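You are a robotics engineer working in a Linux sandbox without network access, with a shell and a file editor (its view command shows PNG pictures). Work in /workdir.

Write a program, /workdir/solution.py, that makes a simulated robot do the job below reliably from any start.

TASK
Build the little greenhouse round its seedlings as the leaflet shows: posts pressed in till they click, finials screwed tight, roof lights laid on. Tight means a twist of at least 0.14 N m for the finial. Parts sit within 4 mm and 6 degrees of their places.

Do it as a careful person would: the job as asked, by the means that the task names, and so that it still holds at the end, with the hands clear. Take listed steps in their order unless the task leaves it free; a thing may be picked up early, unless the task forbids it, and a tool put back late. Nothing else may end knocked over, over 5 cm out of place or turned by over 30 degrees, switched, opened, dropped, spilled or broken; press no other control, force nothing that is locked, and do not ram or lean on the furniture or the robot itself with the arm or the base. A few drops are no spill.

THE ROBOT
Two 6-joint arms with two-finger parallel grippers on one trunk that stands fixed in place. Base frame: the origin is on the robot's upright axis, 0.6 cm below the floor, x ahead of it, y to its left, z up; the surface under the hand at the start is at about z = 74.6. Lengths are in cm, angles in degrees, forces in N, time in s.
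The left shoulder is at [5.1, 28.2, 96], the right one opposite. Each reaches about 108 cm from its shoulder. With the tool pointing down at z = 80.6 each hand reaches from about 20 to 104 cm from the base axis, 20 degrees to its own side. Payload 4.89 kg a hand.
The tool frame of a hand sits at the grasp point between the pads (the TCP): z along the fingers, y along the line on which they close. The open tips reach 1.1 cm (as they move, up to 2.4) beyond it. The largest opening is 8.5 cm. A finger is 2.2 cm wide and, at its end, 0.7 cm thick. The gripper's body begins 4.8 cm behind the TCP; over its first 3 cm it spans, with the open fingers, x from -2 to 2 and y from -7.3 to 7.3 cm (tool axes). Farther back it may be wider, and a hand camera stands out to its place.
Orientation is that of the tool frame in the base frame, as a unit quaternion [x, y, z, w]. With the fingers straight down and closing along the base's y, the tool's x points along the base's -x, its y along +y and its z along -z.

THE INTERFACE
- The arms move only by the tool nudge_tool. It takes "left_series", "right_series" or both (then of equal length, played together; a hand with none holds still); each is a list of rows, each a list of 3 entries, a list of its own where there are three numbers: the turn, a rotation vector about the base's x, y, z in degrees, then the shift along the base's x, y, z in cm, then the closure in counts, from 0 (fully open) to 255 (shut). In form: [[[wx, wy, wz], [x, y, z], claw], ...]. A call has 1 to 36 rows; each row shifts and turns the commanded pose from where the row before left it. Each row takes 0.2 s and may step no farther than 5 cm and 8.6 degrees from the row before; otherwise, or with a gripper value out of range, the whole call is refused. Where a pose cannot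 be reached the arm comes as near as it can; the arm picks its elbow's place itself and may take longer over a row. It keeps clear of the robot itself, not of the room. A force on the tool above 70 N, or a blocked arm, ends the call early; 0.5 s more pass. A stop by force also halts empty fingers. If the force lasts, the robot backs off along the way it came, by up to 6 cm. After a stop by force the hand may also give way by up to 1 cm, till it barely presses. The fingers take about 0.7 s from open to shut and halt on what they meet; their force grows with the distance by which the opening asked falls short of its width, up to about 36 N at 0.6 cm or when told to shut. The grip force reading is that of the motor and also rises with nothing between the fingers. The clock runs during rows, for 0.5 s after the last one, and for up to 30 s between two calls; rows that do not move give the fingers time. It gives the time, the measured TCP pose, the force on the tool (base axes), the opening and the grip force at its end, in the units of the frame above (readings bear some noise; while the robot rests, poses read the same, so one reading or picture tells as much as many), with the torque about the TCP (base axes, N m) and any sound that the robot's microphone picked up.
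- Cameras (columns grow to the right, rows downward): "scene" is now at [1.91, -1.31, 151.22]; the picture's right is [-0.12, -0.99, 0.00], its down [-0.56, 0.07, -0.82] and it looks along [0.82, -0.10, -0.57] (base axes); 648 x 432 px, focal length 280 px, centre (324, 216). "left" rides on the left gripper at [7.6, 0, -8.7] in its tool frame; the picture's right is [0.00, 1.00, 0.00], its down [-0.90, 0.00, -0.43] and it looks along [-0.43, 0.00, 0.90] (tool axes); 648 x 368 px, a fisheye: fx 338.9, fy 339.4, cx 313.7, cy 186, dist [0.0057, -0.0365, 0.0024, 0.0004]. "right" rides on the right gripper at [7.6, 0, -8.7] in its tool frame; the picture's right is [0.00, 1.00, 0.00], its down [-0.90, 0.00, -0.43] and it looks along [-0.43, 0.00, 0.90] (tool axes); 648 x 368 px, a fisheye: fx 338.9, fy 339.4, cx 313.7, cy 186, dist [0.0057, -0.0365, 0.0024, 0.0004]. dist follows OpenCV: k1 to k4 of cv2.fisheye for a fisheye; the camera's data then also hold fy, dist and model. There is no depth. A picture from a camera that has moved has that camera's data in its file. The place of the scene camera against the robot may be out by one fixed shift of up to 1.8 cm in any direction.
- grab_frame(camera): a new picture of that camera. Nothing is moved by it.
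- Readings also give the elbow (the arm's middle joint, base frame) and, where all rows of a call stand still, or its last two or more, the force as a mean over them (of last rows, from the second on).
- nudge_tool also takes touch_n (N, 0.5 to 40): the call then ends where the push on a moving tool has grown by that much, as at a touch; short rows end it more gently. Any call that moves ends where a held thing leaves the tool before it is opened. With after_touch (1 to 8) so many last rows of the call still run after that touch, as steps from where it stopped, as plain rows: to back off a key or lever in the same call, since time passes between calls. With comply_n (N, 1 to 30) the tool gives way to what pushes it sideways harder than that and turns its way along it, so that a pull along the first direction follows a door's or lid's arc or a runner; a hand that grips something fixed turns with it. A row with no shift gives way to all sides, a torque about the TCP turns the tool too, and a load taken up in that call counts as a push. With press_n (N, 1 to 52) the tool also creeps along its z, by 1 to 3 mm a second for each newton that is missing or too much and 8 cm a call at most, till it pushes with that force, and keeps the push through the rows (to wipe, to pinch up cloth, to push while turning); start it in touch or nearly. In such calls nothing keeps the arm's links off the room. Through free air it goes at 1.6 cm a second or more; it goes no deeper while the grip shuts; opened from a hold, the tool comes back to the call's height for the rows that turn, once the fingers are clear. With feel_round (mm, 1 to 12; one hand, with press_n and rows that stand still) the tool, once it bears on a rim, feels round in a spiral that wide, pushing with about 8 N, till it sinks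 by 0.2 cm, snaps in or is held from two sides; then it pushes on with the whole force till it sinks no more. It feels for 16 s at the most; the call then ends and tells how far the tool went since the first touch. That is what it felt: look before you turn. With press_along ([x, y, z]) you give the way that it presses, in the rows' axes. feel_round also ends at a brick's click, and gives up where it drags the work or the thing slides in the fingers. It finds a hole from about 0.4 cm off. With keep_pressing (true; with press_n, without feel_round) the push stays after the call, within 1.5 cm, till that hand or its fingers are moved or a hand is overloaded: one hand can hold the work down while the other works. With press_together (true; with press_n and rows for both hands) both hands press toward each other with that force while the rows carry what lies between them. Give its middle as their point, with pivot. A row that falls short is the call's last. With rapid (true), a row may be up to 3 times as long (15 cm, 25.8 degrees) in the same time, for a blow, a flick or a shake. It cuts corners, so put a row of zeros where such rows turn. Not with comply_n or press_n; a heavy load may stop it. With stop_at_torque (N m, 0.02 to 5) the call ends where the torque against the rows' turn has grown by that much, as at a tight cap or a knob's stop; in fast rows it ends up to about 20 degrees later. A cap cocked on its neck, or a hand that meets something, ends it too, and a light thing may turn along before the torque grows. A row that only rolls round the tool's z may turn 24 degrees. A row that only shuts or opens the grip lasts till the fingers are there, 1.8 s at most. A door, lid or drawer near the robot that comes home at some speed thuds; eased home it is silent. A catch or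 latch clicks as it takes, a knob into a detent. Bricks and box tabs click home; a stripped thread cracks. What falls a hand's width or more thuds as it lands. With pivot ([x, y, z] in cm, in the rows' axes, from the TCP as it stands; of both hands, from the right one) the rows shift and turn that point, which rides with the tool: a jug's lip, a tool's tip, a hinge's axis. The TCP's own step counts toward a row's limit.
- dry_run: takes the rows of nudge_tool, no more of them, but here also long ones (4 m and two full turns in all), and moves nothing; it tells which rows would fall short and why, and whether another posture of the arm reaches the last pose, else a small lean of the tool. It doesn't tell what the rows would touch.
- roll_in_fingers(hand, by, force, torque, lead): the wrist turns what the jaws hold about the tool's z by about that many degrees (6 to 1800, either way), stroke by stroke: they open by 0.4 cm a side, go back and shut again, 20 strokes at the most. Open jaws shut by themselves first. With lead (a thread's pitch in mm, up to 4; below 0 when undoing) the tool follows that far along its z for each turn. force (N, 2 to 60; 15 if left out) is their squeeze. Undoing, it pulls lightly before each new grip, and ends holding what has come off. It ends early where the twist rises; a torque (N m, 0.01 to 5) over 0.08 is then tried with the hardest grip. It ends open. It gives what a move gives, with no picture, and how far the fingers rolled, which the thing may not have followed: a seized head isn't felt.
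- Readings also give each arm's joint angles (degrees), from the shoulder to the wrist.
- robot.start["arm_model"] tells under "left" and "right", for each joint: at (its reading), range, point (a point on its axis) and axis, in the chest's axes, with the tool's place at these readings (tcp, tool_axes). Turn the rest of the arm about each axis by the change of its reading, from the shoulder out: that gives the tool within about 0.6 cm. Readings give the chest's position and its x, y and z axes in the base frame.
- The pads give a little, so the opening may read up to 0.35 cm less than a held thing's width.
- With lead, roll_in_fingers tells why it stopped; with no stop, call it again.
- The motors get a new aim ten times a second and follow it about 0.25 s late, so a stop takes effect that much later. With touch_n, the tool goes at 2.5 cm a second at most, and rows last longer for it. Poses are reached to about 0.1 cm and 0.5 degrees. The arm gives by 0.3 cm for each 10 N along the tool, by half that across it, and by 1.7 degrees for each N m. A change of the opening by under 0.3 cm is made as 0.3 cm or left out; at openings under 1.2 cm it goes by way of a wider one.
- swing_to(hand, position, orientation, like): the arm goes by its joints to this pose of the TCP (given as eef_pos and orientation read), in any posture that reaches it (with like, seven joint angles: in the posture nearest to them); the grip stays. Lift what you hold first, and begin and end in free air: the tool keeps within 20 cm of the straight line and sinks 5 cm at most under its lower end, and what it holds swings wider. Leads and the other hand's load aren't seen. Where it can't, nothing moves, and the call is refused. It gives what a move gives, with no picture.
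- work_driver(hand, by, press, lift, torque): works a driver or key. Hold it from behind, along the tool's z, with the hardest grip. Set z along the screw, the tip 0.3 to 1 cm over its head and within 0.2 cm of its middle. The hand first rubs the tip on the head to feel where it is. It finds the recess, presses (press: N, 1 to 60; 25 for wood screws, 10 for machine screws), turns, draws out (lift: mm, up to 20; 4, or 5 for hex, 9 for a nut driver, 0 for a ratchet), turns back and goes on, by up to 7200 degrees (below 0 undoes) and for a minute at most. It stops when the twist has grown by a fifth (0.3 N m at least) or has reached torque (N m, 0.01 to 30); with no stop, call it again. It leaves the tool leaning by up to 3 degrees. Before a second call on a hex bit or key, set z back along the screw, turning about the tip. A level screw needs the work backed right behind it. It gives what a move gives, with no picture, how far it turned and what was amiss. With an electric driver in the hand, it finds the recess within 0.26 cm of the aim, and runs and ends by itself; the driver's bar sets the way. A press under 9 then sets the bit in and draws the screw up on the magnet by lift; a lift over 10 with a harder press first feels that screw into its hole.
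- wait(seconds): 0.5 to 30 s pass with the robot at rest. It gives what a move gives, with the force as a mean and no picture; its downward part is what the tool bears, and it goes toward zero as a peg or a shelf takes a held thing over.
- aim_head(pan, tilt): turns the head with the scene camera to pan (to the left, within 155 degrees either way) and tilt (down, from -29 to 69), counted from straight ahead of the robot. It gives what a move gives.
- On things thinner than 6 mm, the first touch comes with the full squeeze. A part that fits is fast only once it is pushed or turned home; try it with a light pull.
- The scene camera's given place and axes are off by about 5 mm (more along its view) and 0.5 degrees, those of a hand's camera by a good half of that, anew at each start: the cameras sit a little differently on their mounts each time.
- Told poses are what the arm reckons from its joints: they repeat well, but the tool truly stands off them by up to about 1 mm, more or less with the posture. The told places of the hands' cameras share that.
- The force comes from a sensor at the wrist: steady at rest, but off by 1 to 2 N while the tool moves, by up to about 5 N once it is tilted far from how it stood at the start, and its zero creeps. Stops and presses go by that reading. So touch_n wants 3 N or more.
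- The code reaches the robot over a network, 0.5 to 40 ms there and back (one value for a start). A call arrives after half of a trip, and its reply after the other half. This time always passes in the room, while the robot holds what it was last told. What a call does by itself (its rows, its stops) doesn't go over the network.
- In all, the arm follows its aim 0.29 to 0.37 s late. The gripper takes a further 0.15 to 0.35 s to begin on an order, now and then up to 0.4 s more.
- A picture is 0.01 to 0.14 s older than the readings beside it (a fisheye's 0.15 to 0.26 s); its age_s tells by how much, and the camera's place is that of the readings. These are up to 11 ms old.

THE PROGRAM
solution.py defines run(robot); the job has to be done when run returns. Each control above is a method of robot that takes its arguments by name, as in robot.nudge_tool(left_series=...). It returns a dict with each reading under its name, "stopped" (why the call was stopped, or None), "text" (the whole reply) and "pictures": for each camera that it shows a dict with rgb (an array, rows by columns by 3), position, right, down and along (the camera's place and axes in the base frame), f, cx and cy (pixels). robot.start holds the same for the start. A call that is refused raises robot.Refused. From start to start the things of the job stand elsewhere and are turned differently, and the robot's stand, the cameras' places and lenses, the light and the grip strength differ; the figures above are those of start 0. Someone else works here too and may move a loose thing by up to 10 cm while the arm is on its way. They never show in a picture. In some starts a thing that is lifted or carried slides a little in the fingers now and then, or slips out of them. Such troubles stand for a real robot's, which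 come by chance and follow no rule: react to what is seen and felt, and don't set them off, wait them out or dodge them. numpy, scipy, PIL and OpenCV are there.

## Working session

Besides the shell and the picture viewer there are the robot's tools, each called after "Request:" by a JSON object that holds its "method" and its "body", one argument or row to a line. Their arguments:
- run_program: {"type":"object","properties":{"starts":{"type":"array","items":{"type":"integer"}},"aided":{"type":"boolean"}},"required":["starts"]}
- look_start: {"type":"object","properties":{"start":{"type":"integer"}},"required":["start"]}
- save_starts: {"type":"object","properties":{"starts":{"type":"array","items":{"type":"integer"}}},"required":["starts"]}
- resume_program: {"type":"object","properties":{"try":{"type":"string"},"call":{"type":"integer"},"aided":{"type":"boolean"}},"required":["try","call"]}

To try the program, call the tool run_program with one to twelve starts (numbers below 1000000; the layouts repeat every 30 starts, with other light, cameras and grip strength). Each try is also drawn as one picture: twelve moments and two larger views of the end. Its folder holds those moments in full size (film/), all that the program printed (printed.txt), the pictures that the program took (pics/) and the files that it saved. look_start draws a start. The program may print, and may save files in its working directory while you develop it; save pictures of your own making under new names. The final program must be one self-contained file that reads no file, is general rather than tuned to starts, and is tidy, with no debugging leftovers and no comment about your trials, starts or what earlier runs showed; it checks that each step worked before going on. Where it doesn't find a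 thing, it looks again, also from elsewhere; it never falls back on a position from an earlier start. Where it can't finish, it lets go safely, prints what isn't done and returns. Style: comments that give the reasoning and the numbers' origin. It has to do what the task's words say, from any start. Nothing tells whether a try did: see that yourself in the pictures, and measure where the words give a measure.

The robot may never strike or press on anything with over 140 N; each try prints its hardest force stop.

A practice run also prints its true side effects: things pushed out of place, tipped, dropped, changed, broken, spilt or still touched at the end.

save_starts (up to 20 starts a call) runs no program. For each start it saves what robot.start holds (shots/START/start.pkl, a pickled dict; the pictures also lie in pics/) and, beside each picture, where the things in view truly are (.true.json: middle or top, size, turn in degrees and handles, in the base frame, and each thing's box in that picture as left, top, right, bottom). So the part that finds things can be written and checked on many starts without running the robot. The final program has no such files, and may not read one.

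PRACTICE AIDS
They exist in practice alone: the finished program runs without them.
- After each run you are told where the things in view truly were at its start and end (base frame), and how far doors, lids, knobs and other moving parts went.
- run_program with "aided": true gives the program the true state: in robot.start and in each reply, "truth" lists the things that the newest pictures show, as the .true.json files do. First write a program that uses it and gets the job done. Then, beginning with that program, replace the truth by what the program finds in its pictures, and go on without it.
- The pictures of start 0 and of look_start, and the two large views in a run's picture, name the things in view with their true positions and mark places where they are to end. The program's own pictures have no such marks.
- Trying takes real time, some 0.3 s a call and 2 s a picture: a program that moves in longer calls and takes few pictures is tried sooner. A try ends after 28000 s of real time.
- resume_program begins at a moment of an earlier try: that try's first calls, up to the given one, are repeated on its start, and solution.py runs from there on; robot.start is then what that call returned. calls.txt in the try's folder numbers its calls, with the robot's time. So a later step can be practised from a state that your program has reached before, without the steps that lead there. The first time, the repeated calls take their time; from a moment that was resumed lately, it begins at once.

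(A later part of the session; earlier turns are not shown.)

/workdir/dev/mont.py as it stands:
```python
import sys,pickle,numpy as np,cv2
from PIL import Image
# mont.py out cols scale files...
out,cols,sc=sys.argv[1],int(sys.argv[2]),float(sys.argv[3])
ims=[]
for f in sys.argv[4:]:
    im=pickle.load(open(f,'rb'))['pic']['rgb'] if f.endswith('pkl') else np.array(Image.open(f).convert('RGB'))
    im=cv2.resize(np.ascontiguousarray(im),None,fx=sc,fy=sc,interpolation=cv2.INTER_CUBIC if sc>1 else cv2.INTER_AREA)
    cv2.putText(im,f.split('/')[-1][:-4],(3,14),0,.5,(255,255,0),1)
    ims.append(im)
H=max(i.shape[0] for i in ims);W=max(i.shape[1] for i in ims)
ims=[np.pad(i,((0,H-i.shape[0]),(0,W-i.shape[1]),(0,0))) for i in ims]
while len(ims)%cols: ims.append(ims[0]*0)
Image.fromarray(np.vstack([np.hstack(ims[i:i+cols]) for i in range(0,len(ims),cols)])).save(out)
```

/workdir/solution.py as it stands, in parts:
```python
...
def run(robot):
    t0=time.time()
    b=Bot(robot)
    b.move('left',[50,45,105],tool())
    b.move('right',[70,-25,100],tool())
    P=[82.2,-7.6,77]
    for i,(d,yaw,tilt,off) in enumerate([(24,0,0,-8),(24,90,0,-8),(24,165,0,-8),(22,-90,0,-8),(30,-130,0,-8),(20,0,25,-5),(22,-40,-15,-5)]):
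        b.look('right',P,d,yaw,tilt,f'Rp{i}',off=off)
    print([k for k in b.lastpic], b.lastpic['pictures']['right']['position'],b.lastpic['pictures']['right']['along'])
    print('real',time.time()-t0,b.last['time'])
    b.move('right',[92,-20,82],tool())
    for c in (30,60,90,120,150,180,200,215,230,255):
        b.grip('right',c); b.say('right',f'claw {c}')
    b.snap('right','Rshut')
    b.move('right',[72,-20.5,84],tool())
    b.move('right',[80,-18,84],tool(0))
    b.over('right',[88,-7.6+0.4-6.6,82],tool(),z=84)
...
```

Request:
{"method": "run_program", "body": {
  "starts": [0],
  "aided": true
}}

```text
start 0: the program ran to its end; ended at 189 s after 113 calls; force stops 0; side effects: none; picture: runs/004_start0/film.png
truly, at the start (base frame, cm): greenhouse plinth middle [82.2, -7.6, 75.8], turned -176.0 degrees; potted seedling middle [64.5, -14.6, 77.7], turned -169.0 degrees; potted seedling middle [71.3, -30.1, 77.7], turned 173.0 degrees; potted seedling middle [69.9, -44.1, 77.7], turned 88.0 degrees; potted seedling middle [62.9, -32.9, 77.7], turned -105.0 degrees; potted seedling middle [62.9, -41.1, 77.7], turned -147.0 degrees; long pane middle [97.9, 24.9, 80.2], turned -90.0 degrees; short pane middle [88.9, 25.0, 80.2], turned -90.0 degrees; long pane middle [93.4, 24.9, 80.2], turned -90.0 degrees; short pane middle [84.4, 25.0, 80.2], turned -90.0 degrees; gable middle [92.0, 44.0, 77.9], turned -122.0 degrees; roof light middle [80.8, -30.9, 76.0], turned 86.0 degrees; gable middle [64.6, 28.0, 77.9], turned 150.0 degrees; roof light middle [98.3, -32.9, 76.0], turned 177.0 degrees; ridge beam middle [66.1, 5.2, 75.1], turned -97.0 degrees; corner post middle [73.7, 30.5, 81.2], turned -85.0 degrees
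truly, at the end (base frame, cm): greenhouse plinth middle [87.9, -6.6, 75.8], turned -176.0 degrees; potted seedling middle [64.5, -14.6, 77.7], turned -169.0 degrees; potted seedling middle [71.3, -30.1, 77.7], turned 173.0 degrees; potted seedling middle [69.9, -44.1, 77.7], turned 88.0 degrees; potted seedling middle [62.9, -32.9, 77.7], turned -105.0 degrees; potted seedling middle [62.9, -41.1, 77.7], turned -147.0 degrees; long pane middle [97.7, 25.0, 80.2], turned -90.0 degrees; short pane middle [88.7, 25.0, 80.2], turned -90.0 degrees; long pane middle [93.2, 25.0, 80.2], turned -90.0 degrees; short pane middle [83.9, 24.9, 80.2], turned -90.0 degrees; gable middle [92.0, 44.0, 77.9], turned -122.0 degrees; roof light middle [80.8, -30.9, 76.0], turned 86.0 degrees; gable middle [64.6, 28.0, 77.9], turned 150.0 degrees; roof light middle [98.3, -32.9, 76.0], turned 177.0 degrees; ridge beam middle [66.1, 5.2, 75.1], turned -97.0 degrees; corner post middle [73.7, 30.5, 81.2], turned -85.0 degrees
[-0.09, 0.05, 0.02] w 1.85 g 0.0 
claw 215 t 38.6 p [92.02, -19.98, 82.0] F [0.1, 0.3, 0.2] T [-0.06, 0.01, 0.01] w 1.33 g 0.1 
claw 230 t 39.9 p [92.02, -19.97, 82.0] F [0.0, 0.3, 0.1] T [-0.06, 0.01, 0.01] w 0.85 g 0.0 
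claw 255 t 41.2 p [92.02, -19.97, 82.0] F [0.4, 0.3, 0.2] T [-0.07, 0.05, 0.01] w 0.0 g 28.4 
touch plinth shut t 49.4 p [88.04, -13.84, 79.45] F [0.2, -0.3, 1.0] T [0.06, 0.04, -0.01] w 0.0 g 28.9 ["stopped in row 13 (right hand): the force on the tool changed by as much as was asked; the commanded pose now lies on the row's line, as far along as the tool got"]
still t 50.5 p [88.04, -13.84, 79.45] F [0.1, -0.2, 0.6] T [0.03, 0.0, -0.01] w 0.0 g 29.1 
-.5 t 51.6 p [88.04, -13.84, 79.44] F [-1.9, -0.9, 9.6] T [0.02, 0.14, -0.01] w 0.0 g 26.2 
still t 52.7 p [88.04, -13.84, 79.44] F [-1.9, -0.9, 9.3] T [0.02, 0.13, 0.01] w 0.0 g 26.0 
-.1 t 53.6 p [88.04, -13.84, 79.44] F [-2.4, -0.9, 11.1] T [0.01, 0.16, -0.01] w 0.0 g 25.9 
+3.6 t 54.7 p [88.07, -13.82, 82.47] F [-0.1, -0.3, -0.1] T [0.05, -0.01, 0.0] w 0.0 g 28.5 
Rb1 off [0.08 0.11 0.01]
preshape t 92.0 p [76.34, -8.07, 84.02] F [0.0, -0.1, 0.2] T [0.02, 0.02, 0.02] w 5.03 g 0.1 
into seats t 95.9 p [76.4, -8.06, 78.62] F [-0.2, -0.1, -0.2] T [0.02, -0.03, 0.02] w 5.03 g 0.0 
gripped t 97.4 p [76.4, -8.07, 78.61] F [-0.4, -0.7, 0.0] T [0.0, -0.39, -0.03] w 2.0 g 35.9 
drag t 99.0 p [76.32, -7.11, 78.6] F [0.1, -3.1, 0.6] T [-0.02, 0.06, -0.09] w 2.0 g 35.3 
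drag t 102.2 p [82.35, -7.03, 78.54] F [0.2, 0.1, -0.4] T [-0.04, 0.28, 0.01] w 2.0 g 35.9 
lift t 105.7 p [82.39, -7.04, 79.54] F [0.1, -0.1, -5.1] T [-0.01, 0.27, -0.01] w 2.0 g 35.7 
{'name': 'greenhouse plinth', 'centre': [87.9, -6.6, 77.1], 'size': [23.6, 16.6, 2.4], 'yaw': -176.0, 'tilt': 1, 'foot_top_z': [75.7, 78.4]}
real 102.21724724769592 114.5
Lq2 off [ 0.03 -0.15 -0.04]
Lg3 off [0.16 0.18 0.01]
Lw0 off [-0.06 -0.13  0.01]
Lw2 off [ 0.1   0.03 -0.  ]
pane gripped t 176.4 p [84.34, 24.96, 85.27] F [0.6, -0.3, -0.5] T [0.04, 0.03, -0.01] w 0.41 g 32.5 
pull t 178.6 p [84.0, 24.91, 85.26] F [1.9, 0.3, -0.8] T [0.06, 0.02, 0.01] w 0.41 g 31.8 
pull t 180.8 p [83.72, 24.95, 85.27] F [2.6, -0.2, -0.7] T [0.01, 0.1, 0.0] w 0.41 g 32.3 
pull t 183.0 p [83.41, 24.98, 85.3] F [2.3, 0.1, -0.6] T [-0.01, 0.01, -0.01] w 0.41 g 31.8 
pull t 185.2 p [83.14, 24.91, 85.25] F [2.4, 0.2, -0.9] T [-0.07, 0.08, -0.01] w 0.41 g 31.9 
[[96.8, 25.0, 80.2], [87.8, 24.9, 80.2], [92.3, 24.9, 80.2], [83.2, 24.9, 80.2]]
real 169.13698410987854 189.4
```

```bash
cd /workdir; cat $(ls -d runs/* | tail -1)/printed.txt
```

```text
Rp3 off [-0.16  0.04  0.01]
['stopped', 'text', 'taken', 'truth', 'pictures'] [80.45 -6.39 98.85] [ 0.1416 -0.1173 -0.983 ]
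real 22.06746220588684 26.5
claw 30 t 29.7 p [92.02, -19.98, 82.0] F [0.0, 0.5, 0.3] T [-0.08, -0.01, 0.01] w 7.51 g 0.0 
claw 60 t 31.0 p [92.02, -19.98, 82.0] F [0.1, 0.4, 0.2] T [-0.07, 0.01, 0.01] w 6.51 g 0.0 
claw 90 t 32.3 p [92.02, -19.98, 82.0] F [0.1, 0.6, 0.2] T [-0.09, 0.01, 0.01] w 5.51 g 0.0 
claw 120 t 33.4 p [92.02, -19.98, 82.0] F [0.2, 0.3, 0.2] T [-0.05, 0.02, 0.01] w 4.51 g 0.0 
claw 150 t 34.5 p [92.02, -19.98, 82.0] F [0.0, 0.5, 0.2] T [-0.07, 0.0, 0.01] w 3.51 g 0.1 
claw 180 t 35.8 p [92.02, -19.98, 82.0] F [0.2, 0.3, 0.2] T [-0.06, 0.03, 0.02] w 2.52 g 0.0 
claw 200 t 37.1 p [92.02, -19.98, 82.0] F [0.4, 0.5, 0.2] T [-0.09, 0.05, 0.02] w 1.85 g 0.0 
claw 215 t 38.6 p [92.02, -19.98, 82.0] F [0.1, 0.3, 0.2] T [-0.06, 0.01, 0.01] w 1.33 g 0.1 
claw 230 t 39.9 p [92.02, -19.97, 82.0] F [0.0, 0.3, 0.1] T [-0.06, 0.01, 0.01] w 0.85 g 0.0 
claw 255 t 41.2 p [92.02, -19.97, 82.0] F [0.4, 0.3, 0.2] T [-0.07, 0.05, 0.01] w 0.0 g 28.4 
touch plinth shut t 49.4 p [88.04, -13.84, 79.45] F [0.2, -0.3, 1.0] T [0.06, 0.04, -0.01] w 0.0 g 28.9 ["stopped in row 13 (right hand): the force on the tool changed by as much as was asked; the commanded pose now lies on the row's line, as far along as the tool got"]
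still t 50.5 p [88.04, -13.84, 79.45] F [0.1, -0.2, 0.6] T [0.03, 0.0, -0.01] w 0.0 g 29.1 
-.5 t 51.6 p [88.04, -13.84, 79.44] F [-1.9, -0.9, 9.6] T [0.02, 0.14, -0.01] w 0.0 g 26.2 
still t 52.7 p [88.04, -13.84, 79.44] F [-1.9, -0.9, 9.3] T [0.02, 0.13, 0.01] w 0.0 g 26.0 
-.1 t 53.6 p [88.04, -13.84, 79.44] F [-2.4, -0.9, 11.1] T [0.01, 0.16, -0.01] w 0.0 g 25.9 
+3.6 t 54.7 p [88.07, -13.82, 82.47] F [-0.1, -0.3, -0.1] T [0.05, -0.01, 0.0] w 0.0 g 28.5 
Rb1 off [0.08 0.11 0.01]
preshape t 92.0 p [76.34, -8.07, 84.02] F [0.0, -0.1, 0.2] T [0.02, 0.02, 0.02] w 5.03 g 0.1 
into seats t 95.9 p [76.4, -8.06, 78.62] F [-0.2, -0.1, -0.2] T [0.02, -0.03, 0.02] w 5.03 g 0.0 
gripped t 97.4 p [76.4, -8.07, 78.61] F [-0.4, -0.7, 0.0] T [0.0, -0.39, -0.03] w 2.0 g 35.9 
drag t 99.0 p [76.32, -7.11, 78.6] F [0.1, -3.1, 0.6] T [-0.02, 0.06, -0.09] w 2.0 g 35.3 
drag t 102.2 p [82.35, -7.03, 78.54] F [0.2, 0.1, -0.4] T [-0.04, 0.28, 0.01] w 2.0 g 35.9 
lift t 105.7 p [82.39, -7.04, 79.54] F [0.1, -0.1, -5.1] T [-0.01, 0.27, -0.01] w 2.0 g 35.7 
{'name': 'greenhouse plinth', 'centre': [87.9, -6.6, 77.1], 'size': [23.6, 16.6, 2.4], 'yaw': -176.0, 'tilt': 1, 'foot_top_z': [75.7, 78.4]}
real 102.21724724769592 114.5
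Lq2 off [ 0.03 -0.15 -0.04]
Lg3 off [0.16 0.18 0.01]
Lw0 off [-0.06 -0.13  0.01]
Lw2 off [ 0.1   0.03 -0.  ]
pane gripped t 176.4 p [84.34, 24.96, 85.27] F [0.6, -0.3, -0.5] T [0.04, 0.03, -0.01] w 0.41 g 32.5 
pull t 178.6 p [84.0, 24.91, 85.26] F [1.9, 0.3, -0.8] T [0.06, 0.02, 0.01] w 0.41 g 31.8 
pull t 180.8 p [83.72, 24.95, 85.27] F [2.6, -0.2, -0.7] T [0.01, 0.1, 0.0] w 0.41 g 32.3 
pull t 183.0 p [83.41, 24.98, 85.3] F [2.3, 0.1, -0.6] T [-0.01, 0.01, -0.01] w 0.41 g 31.8 
pull t 185.2 p [83.14, 24.91, 85.25] F [2.4, 0.2, -0.9] T [-0.07, 0.08, -0.01] w 0.41 g 31.9 
[[96.8, 25.0, 80.2], [87.8, 24.9, 80.2], [92.3, 24.9, 80.2], [83.2, 24.9, 80.2]]
real 169.13698410987854 189.4
```

```bash
cd /workdir; R=runs/004_start0; cat > dev/crop.py <<'E'
import sys,pickle,numpy as np,cv2
from PIL import Image
# crop.py out cols W H  file:x0,y0,scale ...
out,cols,W,H=sys.argv[1],*map(int,sys.argv[2:5])
ims=[]
for a in sys.argv[5:]:
    f,c=a.split(':'); x,y,s=map(float,c.split(','))
    im=pickle.load(open(f,'rb'))['pic']['rgb'] if f.endswith('pkl') else np.array(Image.open(f).convert('RGB'))
    im=(255*(im/255.)**.75).astype(np.uint8)
    im=cv2.warpAffine(im,np.array([[s,0,W/2-x*s],[0,s,H/2-y*s]]),(W,H),flags=cv2.INTER_CUBIC)
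    cv2.putText(im,a.split('/')[-1],(3,14),0,.5,(255,255,0),1); ims.append(im)
while len(ims)%cols: ims.append(ims[0]*0)
Image.fromarray(np.vstack([np.hstack(ims[i:i+cols]) for i in range(0,len(ims),cols)])).save(out)
E
python3 dev/mont.py view/m.png 3 0.9 $R/Lq{0,1,2,4}.pkl $R/Lg{0,1}.pkl $R/Lw{1,3}.pkl $R/Rf0.pkl $R/Rpot0.pkl $R/Rr{1,2}.pkl
```

```text
(no output)
```

View /workdir/view/m.png

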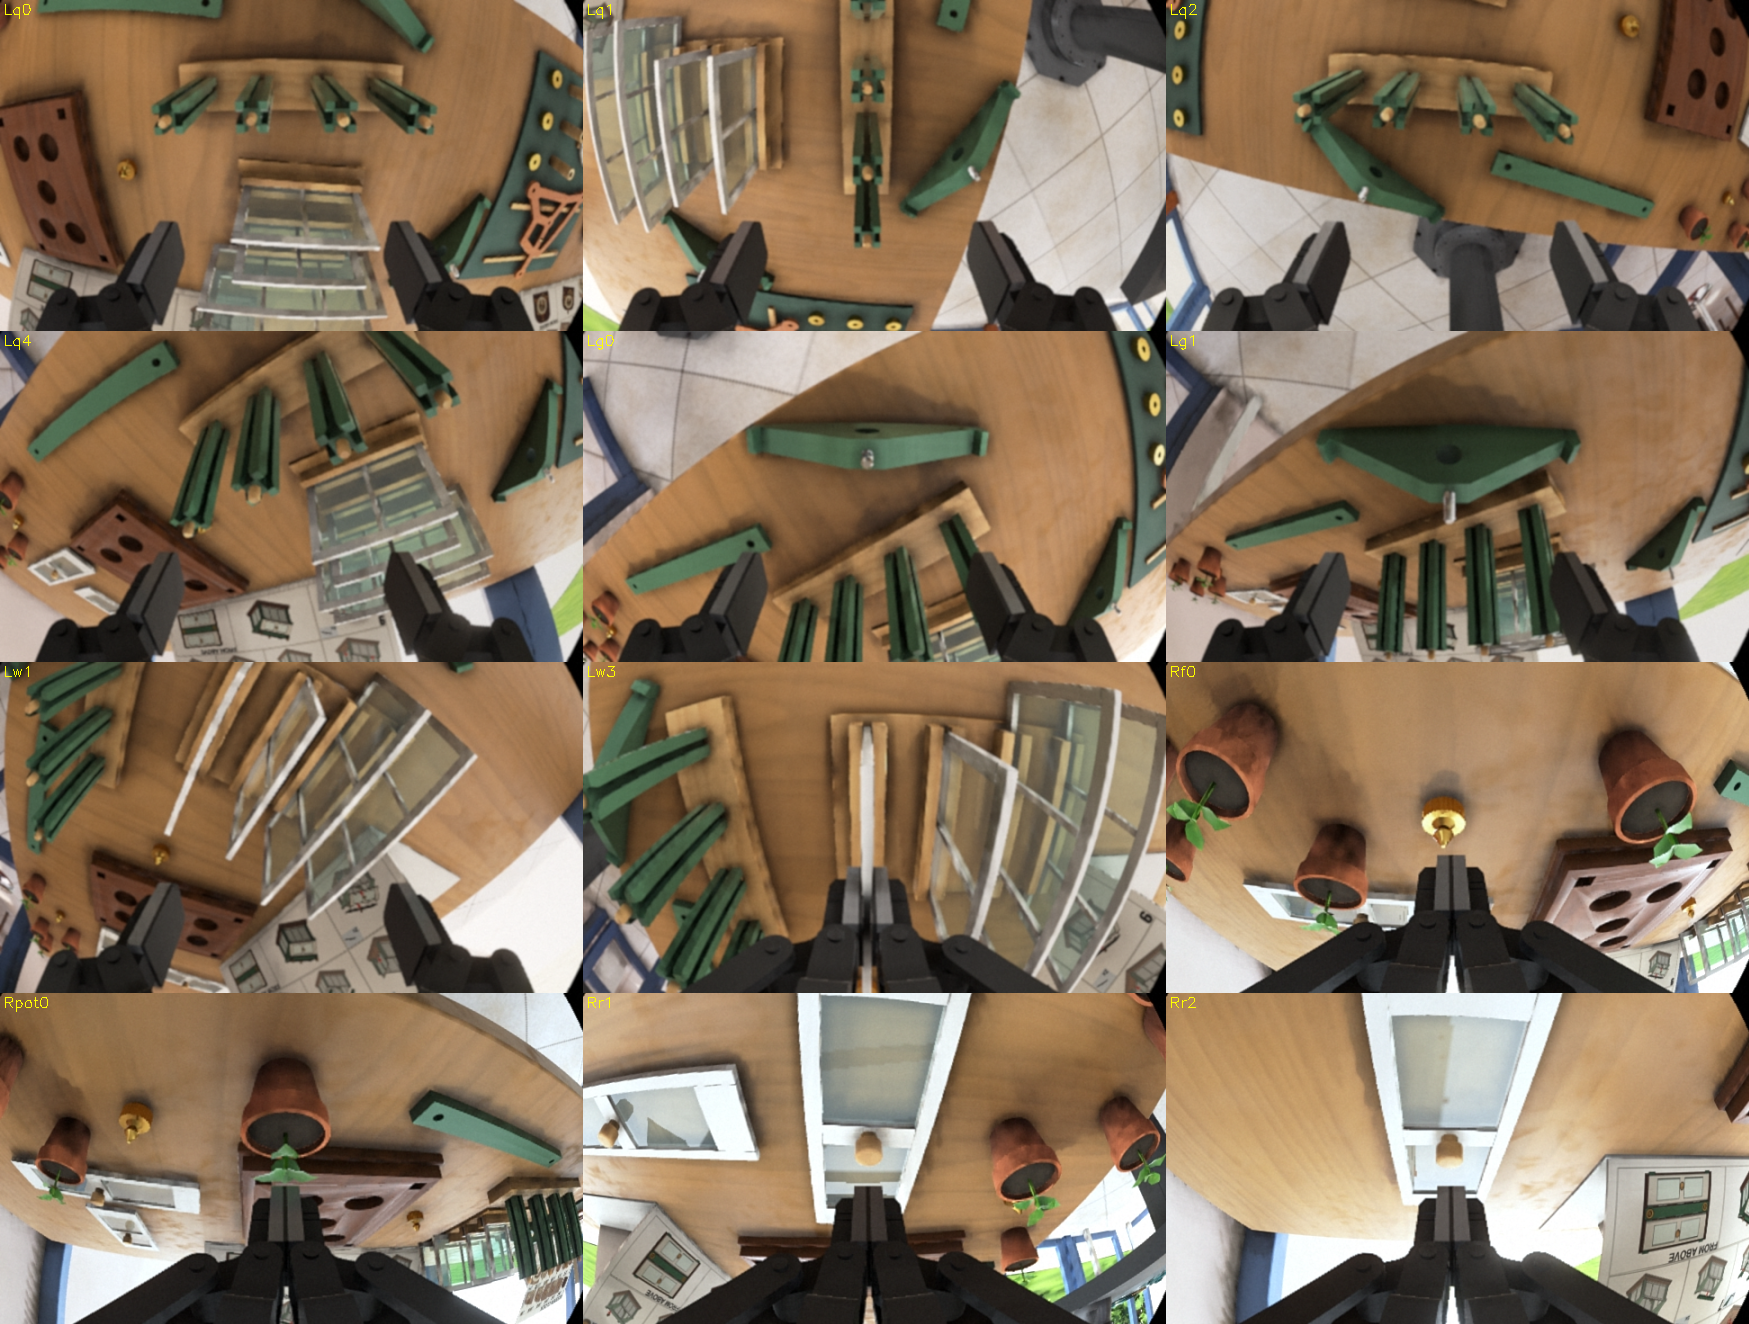

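```bash
cd /workdir; cat > dev/vis0.py <<'E'
import numpy as np, cv2, pickle, math
from scipy.spatial.transform import Rotation as Rot
from PIL import Image
def pose(t=(0,0,0),yaw=0,rv=None):
    T=np.eye(4); T[:3,3]=t
    T[:3,:3]=Rot.from_rotvec(np.radians([0,0,yaw] if rv is None else rv)).as_matrix(); return T
def apply(T,P): return np.asarray(P)@T[:3,:3].T+T[:3,3]
inv=np.linalg.inv
class View:
    def __init__(s,pic,mount=np.eye(4)):
        s.rgb=pic['rgb']; s.told=np.eye(4)
        s.told[:3,:3]=Rot.from_matrix(np.column_stack([pic['right'],pic['down'],pic['along']])).as_matrix(); s.told[:3,3]=pic['position']
        s.T=s.told@mount
        s.f=np.array([pic['f'],pic['fy']]); s.c=np.array([pic['cx'],pic['cy']]); s.k=np.array(pic['dist'])
        s.im=cv2.GaussianBlur(s.rgb.astype(np.float32),(0,0),.7)
    def pix(s,C):
        r=np.hypot(C[...,0],C[...,1])+1e-9; th=np.arctan2(r,C[...,2]); t2=th*th; k=s.k
        d=th*(1+t2*(k[0]+t2*(k[1]+t2*(k[2]+t2*k[3]))))
        return C[...,:2]*(d/r)[...,None]*s.f+s.c
    def project(s,P): return s.pix(apply(inv(s.T),P))
    def rays(s,uv):
        m=(np.asarray(uv,float)-s.c)/s.f; d=np.hypot(m[...,0],m[...,1])+1e-9; th=d.copy(); k=s.k
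        for _ in range(8):
            t2=th*th; th=d/(1+t2*(k[0]+t2*(k[1]+t2*(k[2]+t2*k[3]))))
        return np.concatenate([m*(np.sin(th)/d)[...,None],np.cos(th)[...,None]],-1)@s.T[:3,:3].T
    def ortho(s,T,xr,yr,res):
        X,Y=np.meshgrid(np.arange(xr[0],xr[1],res),np.arange(yr[1],yr[0],-res))
        uv=s.project(apply(T,np.stack([X,Y,0*X],-1))).astype(np.float32)
        return cv2.remap(s.rgb,uv[...,0],uv[...,1],cv2.INTER_CUBIC)
def grid(im,xr,yr,res,st=1,gam=.7):
    im=(255*(im/255.)**gam).astype(np.uint8); o=im.copy()
    for x in np.arange(np.ceil(xr[0]/st)*st,xr[1],st):
        u=int(round((x-xr[0])/res)); cv2.line(o,(u,0),(u,9999),(255,255,255),1)
    for y in np.arange(np.ceil(yr[0]/st)*st,yr[1],st):
        u=int(round((yr[1]-y)/res)); cv2.line(o,(0,u),(9999,u),(255,255,255),1)
    o=cv2.addWeighted(o,.3,im,.7,0)
    for x in np.arange(np.ceil(xr[0]),xr[1],1): cv2.putText(o,'%d'%x,(int((x-xr[0])/res)+1,10),0,.35,(255,255,0))
    for y in np.arange(np.ceil(yr[0]),yr[1],1): cv2.putText(o,'%d'%y,(1,int((yr[1]-y)/res)-1),0,.35,(255,255,0))
    return o
def load(f,mount=np.eye(4)):
    d=pickle.load(open(f,'rb')); v=View(d['pic'],mount); v.d=d; return v
def seg(a,b,n,m=.15):
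    a,b=np.array(a,float),np.array(b,float); t=np.linspace(m,1-m,n)[:,None]
    return np.hstack([a+(b-a)*t,np.tile((b-a)/np.linalg.norm(b-a),(n,1))])
def poly(P,n,m=.2): return np.vstack([seg(P[i],P[(i+1)%len(P)],n,m) for i in range(len(P))])
def rect(cx,cy,a,b,z,n,m=.2): return poly([(cx-a,cy-b,z),(cx+a,cy-b,z),(cx+a,cy+b,z),(cx-a,cy+b,z)],n,m)
def circ(cx,cy,r,z,n):
    a=np.arange(n)*2*np.pi/n; return np.stack([cx+r*np.cos(a),cy+r*np.sin(a),z+0*a,-np.sin(a),np.cos(a),0*a],1)
def search(v,chan,C,Tn,sign,reach):
    uv=v.pix(C); t=v.pix(C+.01*Tn)-uv; t/=np.linalg.norm(t,axis=1)[:,None]+1e-12
    n=np.stack([-t[:,1],t[:,0]],1)   # outward for ccw-from-above
    s=np.arange(-reach-1.5,reach+1.6,.5)
    q=(uv[:,None]+n[:,None]*s[None,:,None]).astype(np.float32)
    pr=sum(cv2.remap(chan,q[...,0]+np.float32(k)*t[:,0:1].astype(np.float32),q[...,1]+np.float32(k)*t[:,1:2].astype(np.float32),cv2.INTER_LINEAR,borderMode=cv2.BORDER_REPLICATE) for k in(-1,0,1))/3
    g=pr[:,4:]-pr[:,:-4]; s=s[2:-2]
    g=np.where(sign[:,None]==0,np.abs(g),g*sign[:,None])
    i=np.argmax((g*np.exp(-.5*(s/reach)**2))[:,1:-1]*((g[:,1:-1]>=g[:,:-2])&(g[:,1:-1]>=g[:,2:])),1)+1; r=np.arange(len(i))
    a,b,c=g[r,i-1],g[r,i],g[r,i+1]
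    d=s[i]+.25*(a-c)/np.minimum(a-2*b+c,-1e-6)
    ok=(b>=a)&(b>=c)&(uv[:,0]>4)&(uv[:,0]<600)&(uv[:,1]>3)&(uv[:,1]<364)&((uv[:,1]<228)|(np.abs(uv[:,0]-315)<105))
    return uv+n*d[:,None],n,np.where(ok,b,0)
def fit(views,fn,x0,sig,chan,thr,reaches=(8,5,3,2)):
    """fn(x,i)-> (E in camera frame (N,6), sign)"""
    x=np.array(x0,float); sig=np.array(sig,float); ch=[chan(v) for v in views]
    for reach in reaches:
        O=[]
        for i,v in enumerate(views):
            E,sg=fn(x,i); q,n,g=search(v,ch[i],E[:,:3],E[:,3:],sg,reach); O.append((q,n,g>thr))
        def res(x): return np.concatenate([((v.pix(fn(x,i)[0][k,:3])-q[k])*n[k]).sum(1) for i,(v,(q,n,k)) in enumerate(zip(views,O))])
        r=res(x); J=np.stack([(res(x+1e-4*e)-r)/1e-4 for e in np.eye(len(x))],1); dx=0*x
        for sc in (1,.6,.4,.25,.25,.25):
            w=1/(1+((r+J@dx)/(reach*sc))**2)
            H=J.T@(J*w[:,None])+np.diag(1/sig**2)
            dx=-np.linalg.solve(H,J.T@(w*r)+(x-x0)/sig**2)
        x+=dx
    r=res(x)
    return x,np.sqrt(np.diag(inv(H))),np.median(np.abs(r))*1.48,len(r),O
def tocam(T,E): return np.hstack([apply(T,E[:,:3]),E[:,3:]@T[:3,:3].T])
def lum(v): return v.im.mean(2)
def save(ims,cols,f='view/m.png'):
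    H=max(i.shape[0] for i in ims);W=max(i.shape[1] for i in ims)
    ims=[np.pad(i,((0,H-i.shape[0]),(0,W-i.shape[1]),(0,0))) for i in ims]
    while len(ims)%cols: ims.append(ims[0]*0)
    Image.fromarray(np.vstack([np.hstack(ims[i:i+cols]) for i in range(0,len(ims),cols)])).save(f)
np.set_printoptions(precision=3,suppress=True,linewidth=200)
E
cat > dev/m1.py <<'E'
from vis0 import *
V=[load(f'runs/004_start0/Rp{i}.pkl') for i in range(7)]
def model(g):
    sx,sy,h,px,py,r=g
    return np.vstack([rect(a*sx,b*sy,h,h,0,5) for a in(-1,1) for b in(-1,1)]+[circ(a*px,b*py,r,0,32) for a,b in((1,1),(1,-1),(-1,1),(-1,-1),(0,0))])
def fn(x,i):
    E=model(x[10:]); return tocam(inv(V[i].told@pose(x[4:7],rv=x[7:10]))@pose(x[:3],x[3]),E),np.ones(len(E))
x0=np.array([82.2,-7.6,77,4,0,0,0,0,0,0,9.8,6.3,.6,5.6,2.8,1.8])
x,sd,rms,n,O=fit(V,fn,x0,[1,1,1,3,.3,.3,.3,.4,.4,.4]+[1]*6,lum,4,(12,8,5,3,2))
print(x,sd,rms,n,sep='\n')
M=pose(x[4:7],rv=x[7:10]); np.save('dev/mR0.npy',M)
for i,v in enumerate(V):
    v.T=v.told@M
    E=model(x[10:])
    y,sd,rms,n,_=fit([v],lambda y,j:(tocam(inv(v.T)@pose(y[:3],y[3]),E),np.ones(len(E))),x[:4],[1,1,1,3],lum,4,(3,2))
    l=v.d['last']; Tt=pose(l['right_eef_pos']); Tt[:3,:3]=Rot.from_quat(l['right_orientation']).as_matrix(); C=inv(Tt)@v.told
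    print(i,y-x[:4],round(rms,2),n,C[:3,3],Rot.from_matrix(C[:3,:3]).as_rotvec(degrees=True))
xr,yr=(-13,13),(-9.5,9.5)
save([grid(V[i].ortho(pose(x[:3],x[3]),xr,yr,.035),xr,yr,.035) for i in (1,3,4,5)],2)
E
python3 dev/m1.py
```

```text
[82.195 -7.675 77.068  4.204 -0.057  0.336  0.023 -0.232  0.096  0.373  9.879  6.352  0.625  6.047  2.825  1.802]
[0.004 0.003 0.017 0.178 0.026 0.025 0.073 0.047 0.079 0.166 0.031 0.021 0.005 0.019 0.01  0.006]
0.26303914517359855
1564
0 [ 0.025 -0.007 -0.048 -0.041] 0.22 209 [ 7.68  -0.067 -8.62 ] [-19.978 -19.918  88.41 ]
1 [-0.001  0.009 -0.007  0.07 ] 0.2 240 [ 7.686 -0.079 -8.642] [-19.992 -19.839  88.408]
2 [ 0.008 -0.003 -0.013 -0.051] 0.2 220 [ 7.716 -0.072 -8.637] [-20.037 -19.987  88.357]
3 [-0.009 -0.006  0.008  0.013] 0.21 233 [ 7.68  -0.084 -8.64 ] [-20.038 -19.956  88.333]
4 [-0.008 -0.015 -0.033  0.033] 0.17 229 [ 7.696 -0.05  -8.663] [-19.958 -19.999  88.396]
5 [ 0.007  0.006 -0.013 -0.002] 0.22 213 [ 7.705 -0.08  -8.638] [-19.926 -19.936  88.406]
6 [-0.012  0.021  0.085  0.02 ] 0.19 220 [ 7.745 -0.094 -8.615] [-20.016 -20.029  88.354]
```

View /workdir/view/m.png

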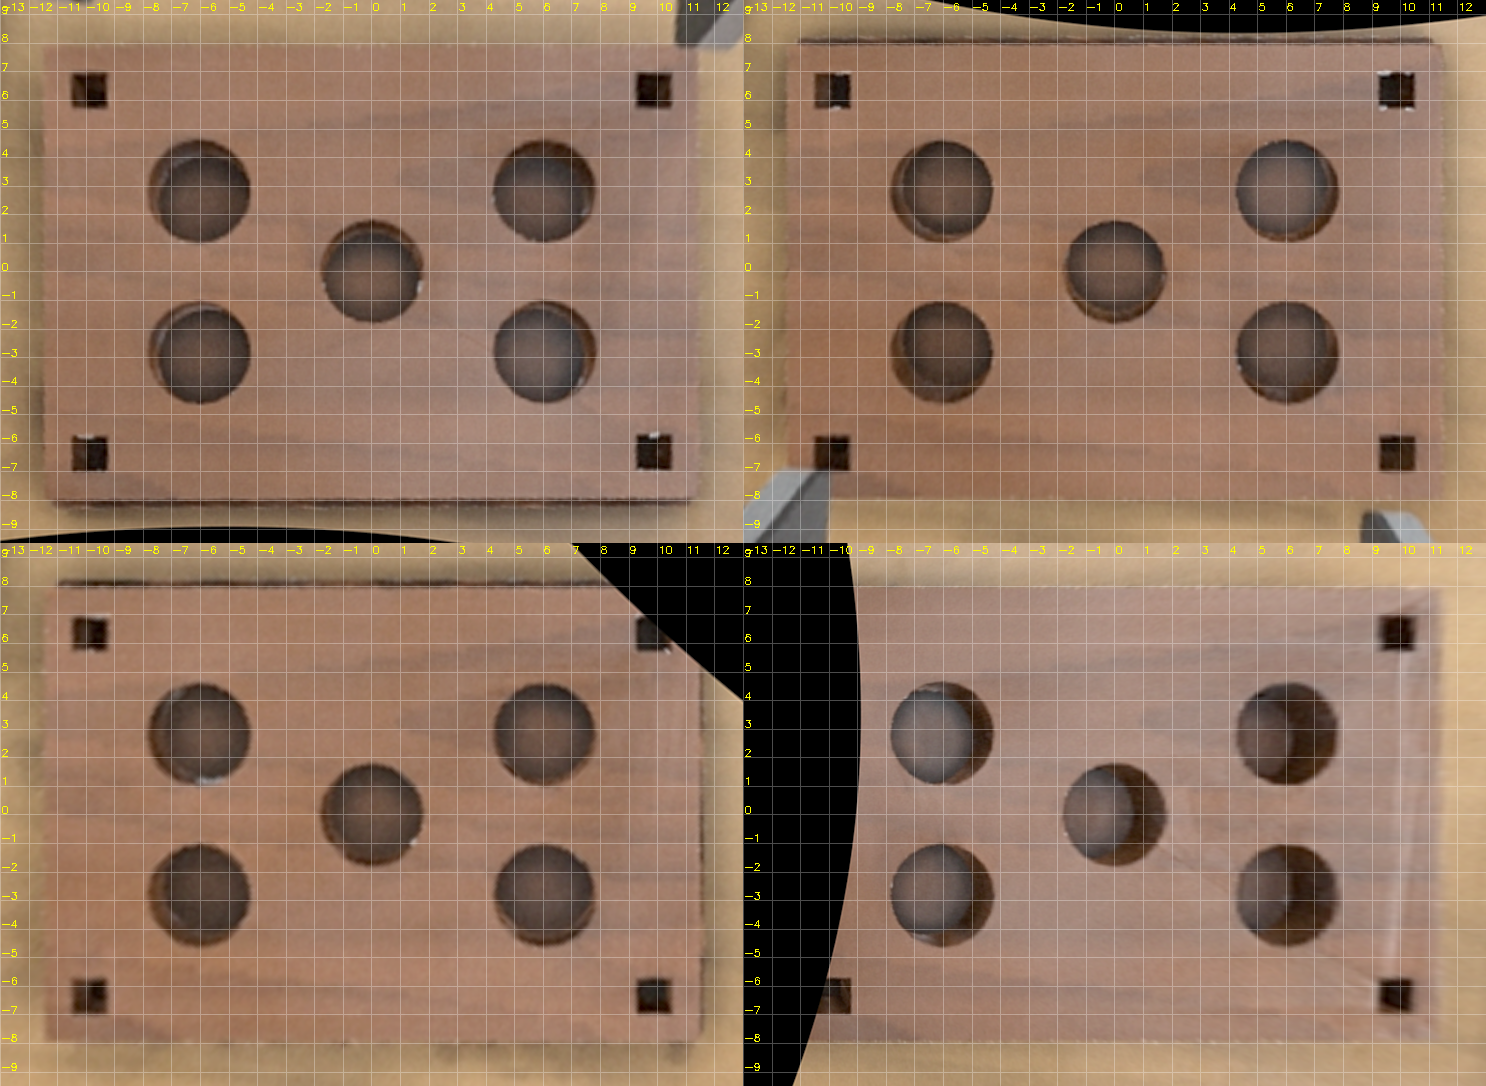

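```bash
cd /workdir; cat > dev/m2.py <<'E'
from vis0 import *
V=[load(f'runs/004_start0/Rp{i}.pkl') for i in range(7)]+[load(f'runs/003_start0/{n}.pkl') for n in('plinth2','roof','roof2','plinth')]+[load('runs/004_start0/Rg0.pkl')]
E=np.vstack([rect(a*9.8,b*6.3,.62,.62,0,5) for a in(-1,1) for b in(-1,1)]+[circ(a*6,b*2.8,1.79,0,32) for a,b in((1,1),(1,-1),(-1,1),(-1,-1),(0,0))])
f0,c0,k0=V[0].f.copy(),V[0].c.copy(),V[0].k.copy()
def fn(x,i):
    V[i].f=f0*(1+x[10]/100); V[i].c=c0+x[11:13]; V[i].k=k0+[x[13]/100,0,0,0]
    return tocam(inv(V[i].told@pose(x[4:7],rv=x[7:10]))@pose(x[:3],x[3]),E),np.ones(len(E))
for fr in (1e-4,2):
  x0=np.array([82.2,-7.65,77,4,0,.2,0,0,0,0,0,0,0,0])
  x,sd,rms,n,O=fit(V,fn,x0,[1,1,1,3,.3,.3,.3,.4,.4,.4]+[fr]*4,lum,4,(12,8,5,3,2))
  print(x,sd,rms,n,sep='\n')
  M=pose(x[4:7],rv=x[7:10])
  if fr<1: np.save('dev/mR0.npy',M)
  for i,v in enumerate(V):
    v.T=v.told@M
    y,sd,rms,n,_=fit([v],lambda y,j:(tocam(inv(v.T)@pose(y[:3],y[3]),E),np.ones(len(E))),x[:4],[1,1,1,3],lum,4,(3,2))
    print(i,y-x[:4],round(rms,2),n)
E
python3 dev/m2.py; R=runs/004_start0; python3 dev/crop.py view/m.png 4 450 450 $R/Lq1.pkl:315,95,7 $R/Lq0.pkl:375,120,6 $R/Lq4.pkl:285,155,5 $R/Lq4.pkl:375,105,5 $R/Rf0.pkl:310,175,6 $R/Rf1.pkl:313,100,5 $R/Rpot0.pkl:315,140,3 $R/Rr1.pkl:315,175,4
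```

```text
[82.19  -7.674 77.059  4.21  -0.044  0.265  0.197 -0.335  0.071  0.342  0.    -0.    -0.    -0.   ]
[0.003 0.003 0.015 0.037 0.015 0.015 0.014 0.029 0.035 0.031 0.    0.    0.    0.   ]
0.3141942450967771
2317
0 [ 0.026 -0.009 -0.02  -0.027] 0.22 209
1 [0.007 0.005 0.011 0.089] 0.17 240
2 [ 0.017 -0.005  0.011 -0.043] 0.22 220
3 [-0.007 -0.007  0.007  0.038] 0.2 233
4 [-0.002 -0.008  0.039  0.062] 0.2 229
5 [ 0.002  0.009 -0.015 -0.028] 0.21 213
6 [-0.016  0.027  0.089  0.039] 0.19 220
7 [ 0.03   0.008 -0.08  -0.05 ] 0.22 240
8 [-0.    -0.141 -0.013 -0.136] 0.14 42
9 [-0.026 -0.048  0.072  0.21 ] 0.08 23
10 [-0.025  0.006 -0.034  0.027] 0.18 226
11 [ 0.004 -0.006  0.004 -0.031] 0.18 221
[82.189 -7.674 77.05   4.175 -0.041  0.263  0.124 -0.309 -0.079  0.368  0.419 -0.809 -0.126 -0.456]
[0.003 0.003 0.016 0.046 0.017 0.017 0.04  0.141 0.159 0.04  0.174 0.946 0.893 0.167]
0.3060698249039911
2320
0 [ 0.028 -0.008 -0.028 -0.035] 0.22 209
1 [0.006 0.007 0.009 0.087] 0.18 240
2 [ 0.017 -0.005  0.007 -0.051] 0.19 220
3 [-0.005 -0.005  0.013  0.029] 0.2 233
4 [-0.008 -0.017  0.016  0.06 ] 0.19 229
5 [-0.005  0.008 -0.008 -0.018] 0.21 213
6 [-0.018  0.029  0.087  0.044] 0.19 220
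7 [ 0.028  0.008 -0.08  -0.048] 0.2 240
8 [ 0.007 -0.136  0.049 -0.022] 0.17 42
9 [-0.033 -0.028  0.109  0.147] 0.1 23
10 [-0.01   0.009 -0.067  0.008] 0.18 226
11 [ 0.    -0.008  0.009 -0.022] 0.19 221
```

View /workdir/view/m.png

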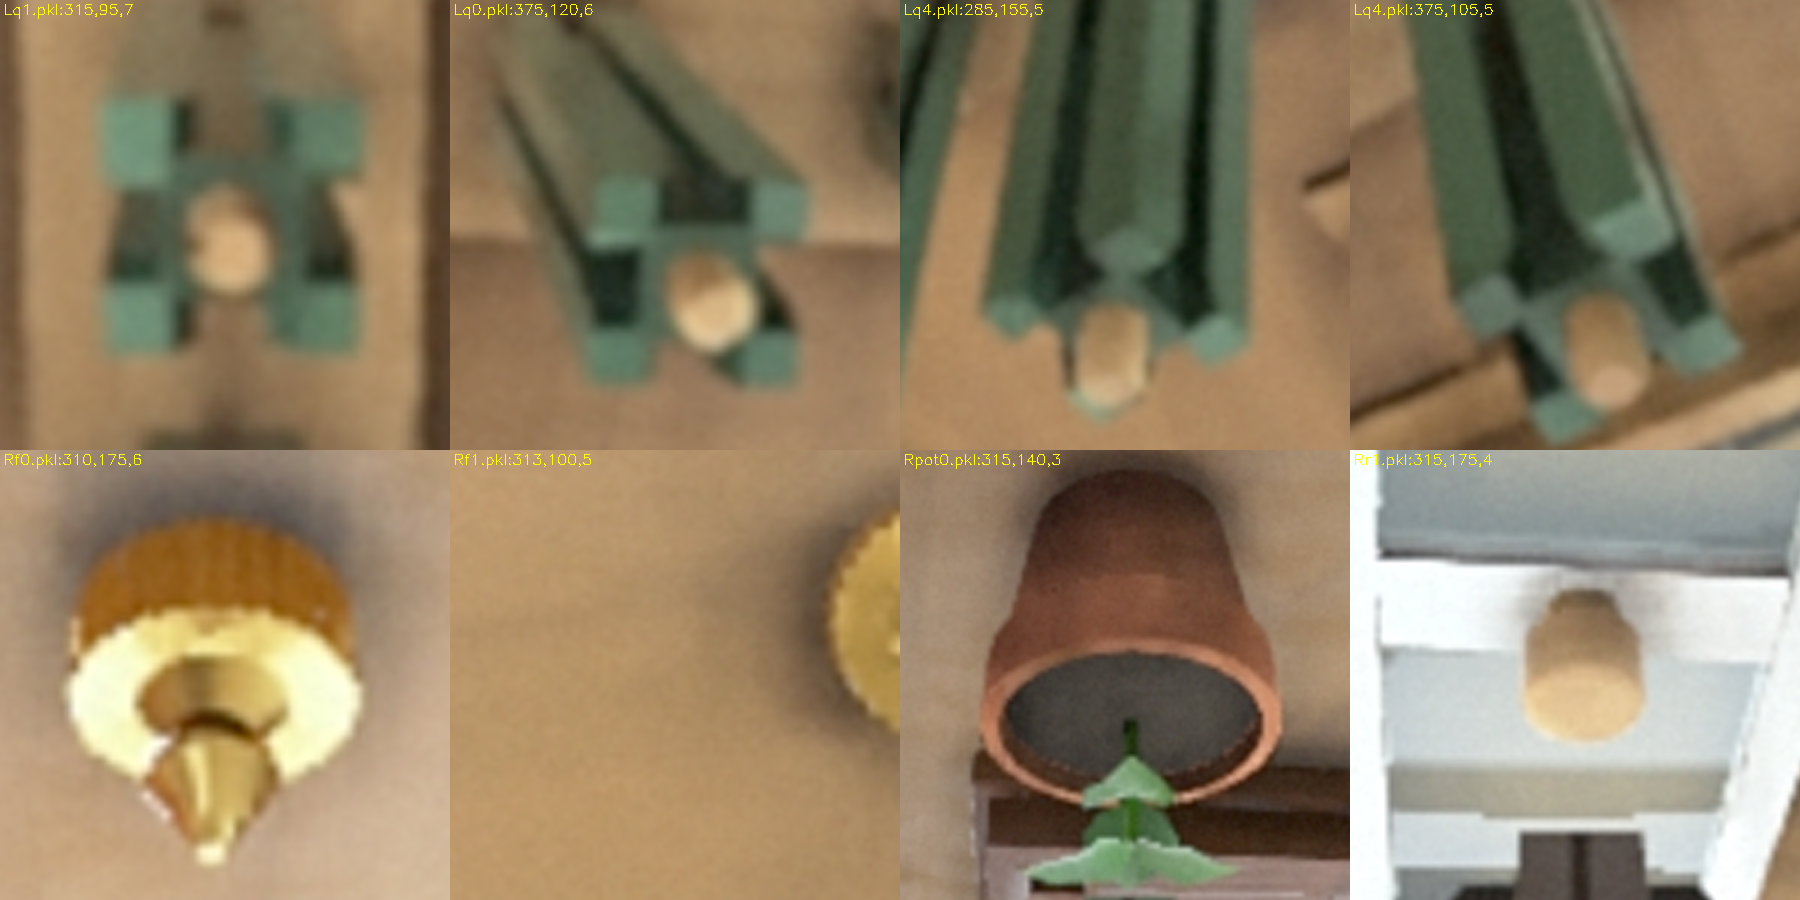

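```bash
cd /workdir; cat > dev/m3.py <<'E'
from vis0 import *
MR=np.load('dev/mR0.npy'); D='runs/004_start0/'; D3='runs/003_start0/'
def green(v): return 255*(v.im[...,1]-v.im[...,0])/(v.im[...,1]+v.im[...,0]+20)
def blue(v): return v.im[...,2].copy()
def red(v): return v.im[...,0]-v.im[...,1]
def go(name,V,model,x0,sig,chan,thr=4,re=(10,6,4,2)):
    def fn(x,i):
        E,s=model(x[4:]); return tocam(inv(V[i].T)@pose(x[:3],x[3]),E),s
    x,sd,rms,n,O=fit(V,fn,np.array(x0,float),sig,chan,thr,re); print(name,x,sd,rms,n,sep='\n  '); return x
def cat(*a): return np.vstack([e for e,s in a]),np.concatenate([np.full(len(e),s) for e,s in a])
V=[load(D+n+'.pkl',MR) for n in('Rb0','Rb1')]+[load(D3+'beam.pkl',MR)]
go('beam',V,lambda g:cat((rect(0,0,g[0],g[1],0,16),-1),(circ(g[2],0,g[3],0,16),1),(circ(-g[2],0,g[3],0,16),1)),[66.1,5.15,75.65,-97,11.2,1.2,9.8,.38],[1,1,.03,2,1,1,1,1],green)
V=[load(D+n+'.pkl',MR) for n in('Rr0','Rr1')]+[load(D3+n+'.pkl',MR) for n in('roof','roof2')]
xr=go('roof',V,lambda g:cat((rect(0,0,g[0],g[1],0,16),-1),(rect(g[2],0,g[3],g[4],0,8),1),(rect(-g[2],0,g[3],g[4],0,8),1)),[80.8,-30.95,75.2,86,10.7,3.5,4.4,3.6,2.5],[1,1,1,2,1,1,1,1,1],blue)
Vr=V
V=[load(D+n+'.pkl',MR) for n in('Rpot0','Rpot1','Rf0')]+[load(D3+n+'.pkl',MR) for n in('pot',)]
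xp=go('pot',V,lambda g:cat((circ(0,0,g[0],0,48),1)),[64.5,-14.65,78.3,0,1.85],[1,1,1,.01,1],red)
Vp=V
def side(v,c,xr,yr,res,yaw=None):
    d=np.array(c)[:2]-v.T[:2,3]; a=math.atan2(d[1],d[0]) if yaw is None else math.radians(yaw)
    T=np.eye(4); T[:3,0]=[math.sin(a),-math.cos(a),0]; T[:3,1]=[0,0,1]; T[:3,2]=np.cross(T[:3,0],T[:3,1]); T[:3,3]=c
    return grid(v.ortho(T,xr,yr,res),xr,yr,res,.5)
v0,v1=load(D+'Rf0.pkl',MR),load(D+'Rf1.pkl',MR)
d=v0.rays([308.3,178.5]); c=v0.T[:3,3]+d*(75.65-v0.T[2,3])/d[2]; print(c)
xf=go('fin',[v0,v1,Vp[0]],lambda g:cat((circ(0,0,g[0],0,48),-1)),[*c,0,1.1],[1,1,1,.01,1],lambda v:v.im[...,1]-v.im[...,2]*.5)
ims=[side(Vp[0],[*xp[:2],74.66],(-3,3),(-1,7),.018),side(v0,[*xf[:2],74.66],(-2,2),(-1,4),.012),side(Vr[1],[*xr[:2],74.66],(-2,2),(-1,4),.012),grid(Vr[2].ortho(pose([*xr[:2],77.46],xr[3]),(-2,2),(-2,2),.012),(-2,2),(-2,2),.012,.5)]
# left camera: calibrate on the post tops
VL=[load(D+f'Lq{i}.pkl') for i in range(6)]+[load(D3+n+'.pkl') for n in('posts','panes')]
u=np.array([math.cos(math.radians(-85)),math.sin(math.radians(-85)),0])
def post(g): return cat(*[(rect(a*(g[0]+g[1])/2,b*(g[0]+g[1])/2,(g[0]-g[1])/2,(g[0]-g[1])/2,0,2,.35),-1) for a in(-1,1) for b in(-1,1)])
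Eb=cat((rect(0,0,11.2,1.2,0,16),-1))
def fn(x,i):
    C=inv(VL[i].told@pose(x[:3],rv=x[3:6])); E,s=post(x[6:8])
    return np.vstack([tocam(C@pose([x[9+3*k],x[10+3*k],x[8]],x[11+3*k]),E) for k in range(4)]+[tocam(C@pose(x[21:24],x[24]),Eb[0])]),np.concatenate([s]*4+[Eb[1]])
for i in (0,2):
    v=VL[i]
    for px in ([(182,136),(279,133),(382,134),(474,135)] if i==0 else [(152,123),(245,128),(348,135),(443,145)]):
        d=v.rays(px); print((v.T[:3,3]+d*(87.2-v.T[2,3])/d[2]))
x0=np.array([0]*6+[.9,.4,86.4]+[c for k in range(4) for c in(*(np.array([73.7,30.5,0])+u*5*k)[:2],5)]+[66.1,5.2,75.6,-97],float)
x,sd,rms,n,O=fit(VL,fn,x0,[.3]*3+[.4]*3+[1]*3+[1,1,4]*4+[1,1,.05,2],lambda v:v.im[...,1]*1.3-v.im[...,0],4,(10,8,6,4,3,2)); print(x,sd,rms,n,sep='\n')
ML=pose(x[:3],rv=x[3:6]); np.save('dev/mL0.npy',ML)
save(ims,4)
g=load(D3+'gable2.pkl',ML)
save([side(g,[64.6-.9*.866,28+.9*.5,74.6],(-9.5,9.5),(-.5,8),.013,-30),grid(load(D3+'gable.pkl',ML).ortho(pose([64.6,28,76.3],60),(-9.5,9.5),(-1.5,1.5),.013),(-9.5,9.5),(-1.5,1.5),.013,.5)],1,'view/m2.png')
E
python3 dev/m3.py
```

```text
beam
  [ 66.086   5.271  75.644 -97.478  11.143   1.235   9.775   0.209]
  [0.009 0.012 0.028 0.065 0.024 0.007 0.025 0.011]
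  0.8019363635080269
  245
roof
  [ 80.739 -30.891  75.889  85.605  10.683   3.495   4.469   3.654   2.607]
  [0.005 0.007 0.012 0.056 0.013 0.006 0.009 0.009 0.006]
  0.48234153634633525
  441
pot
  [ 64.519 -14.612  78.633   0.      1.861]
  [0.01  0.007 0.01  0.01  0.005]
  0.4961301854116613
  172
[ 68.744 -23.699  75.65 ]
fin
  [ 68.57  -23.693  75.874  -0.      1.082]
  [0.011 0.008 0.014 0.01  0.005]
  0.30685511800262
  137
[75.066 15.784 87.2  ]
[74.616 20.727 87.2  ]
[74.215 25.667 87.2  ]
[73.668 30.577 87.2  ]
[73.598 30.288 87.2  ]
[74.008 25.369 87.2  ]
[74.506 20.446 87.2  ]
[74.971 15.551 87.2  ]
[ -0.165  -0.214   0.2     0.018   0.191  -0.135   0.899   0.397  86.345  73.619  30.453   5.201  74.07   25.503   5.07   74.529  20.549   5.001  74.979  15.599   5.421  66.232   5.241  75.526
 -97.121]
[0.015 0.017 0.023 0.041 0.049 0.066 0.004 0.004 0.015 0.013 0.013 0.459 0.007 0.007 0.381 0.007 0.007 0.406 0.011 0.011 0.481 0.023 0.016 0.025 0.147]
0.437581758800907
1179
```

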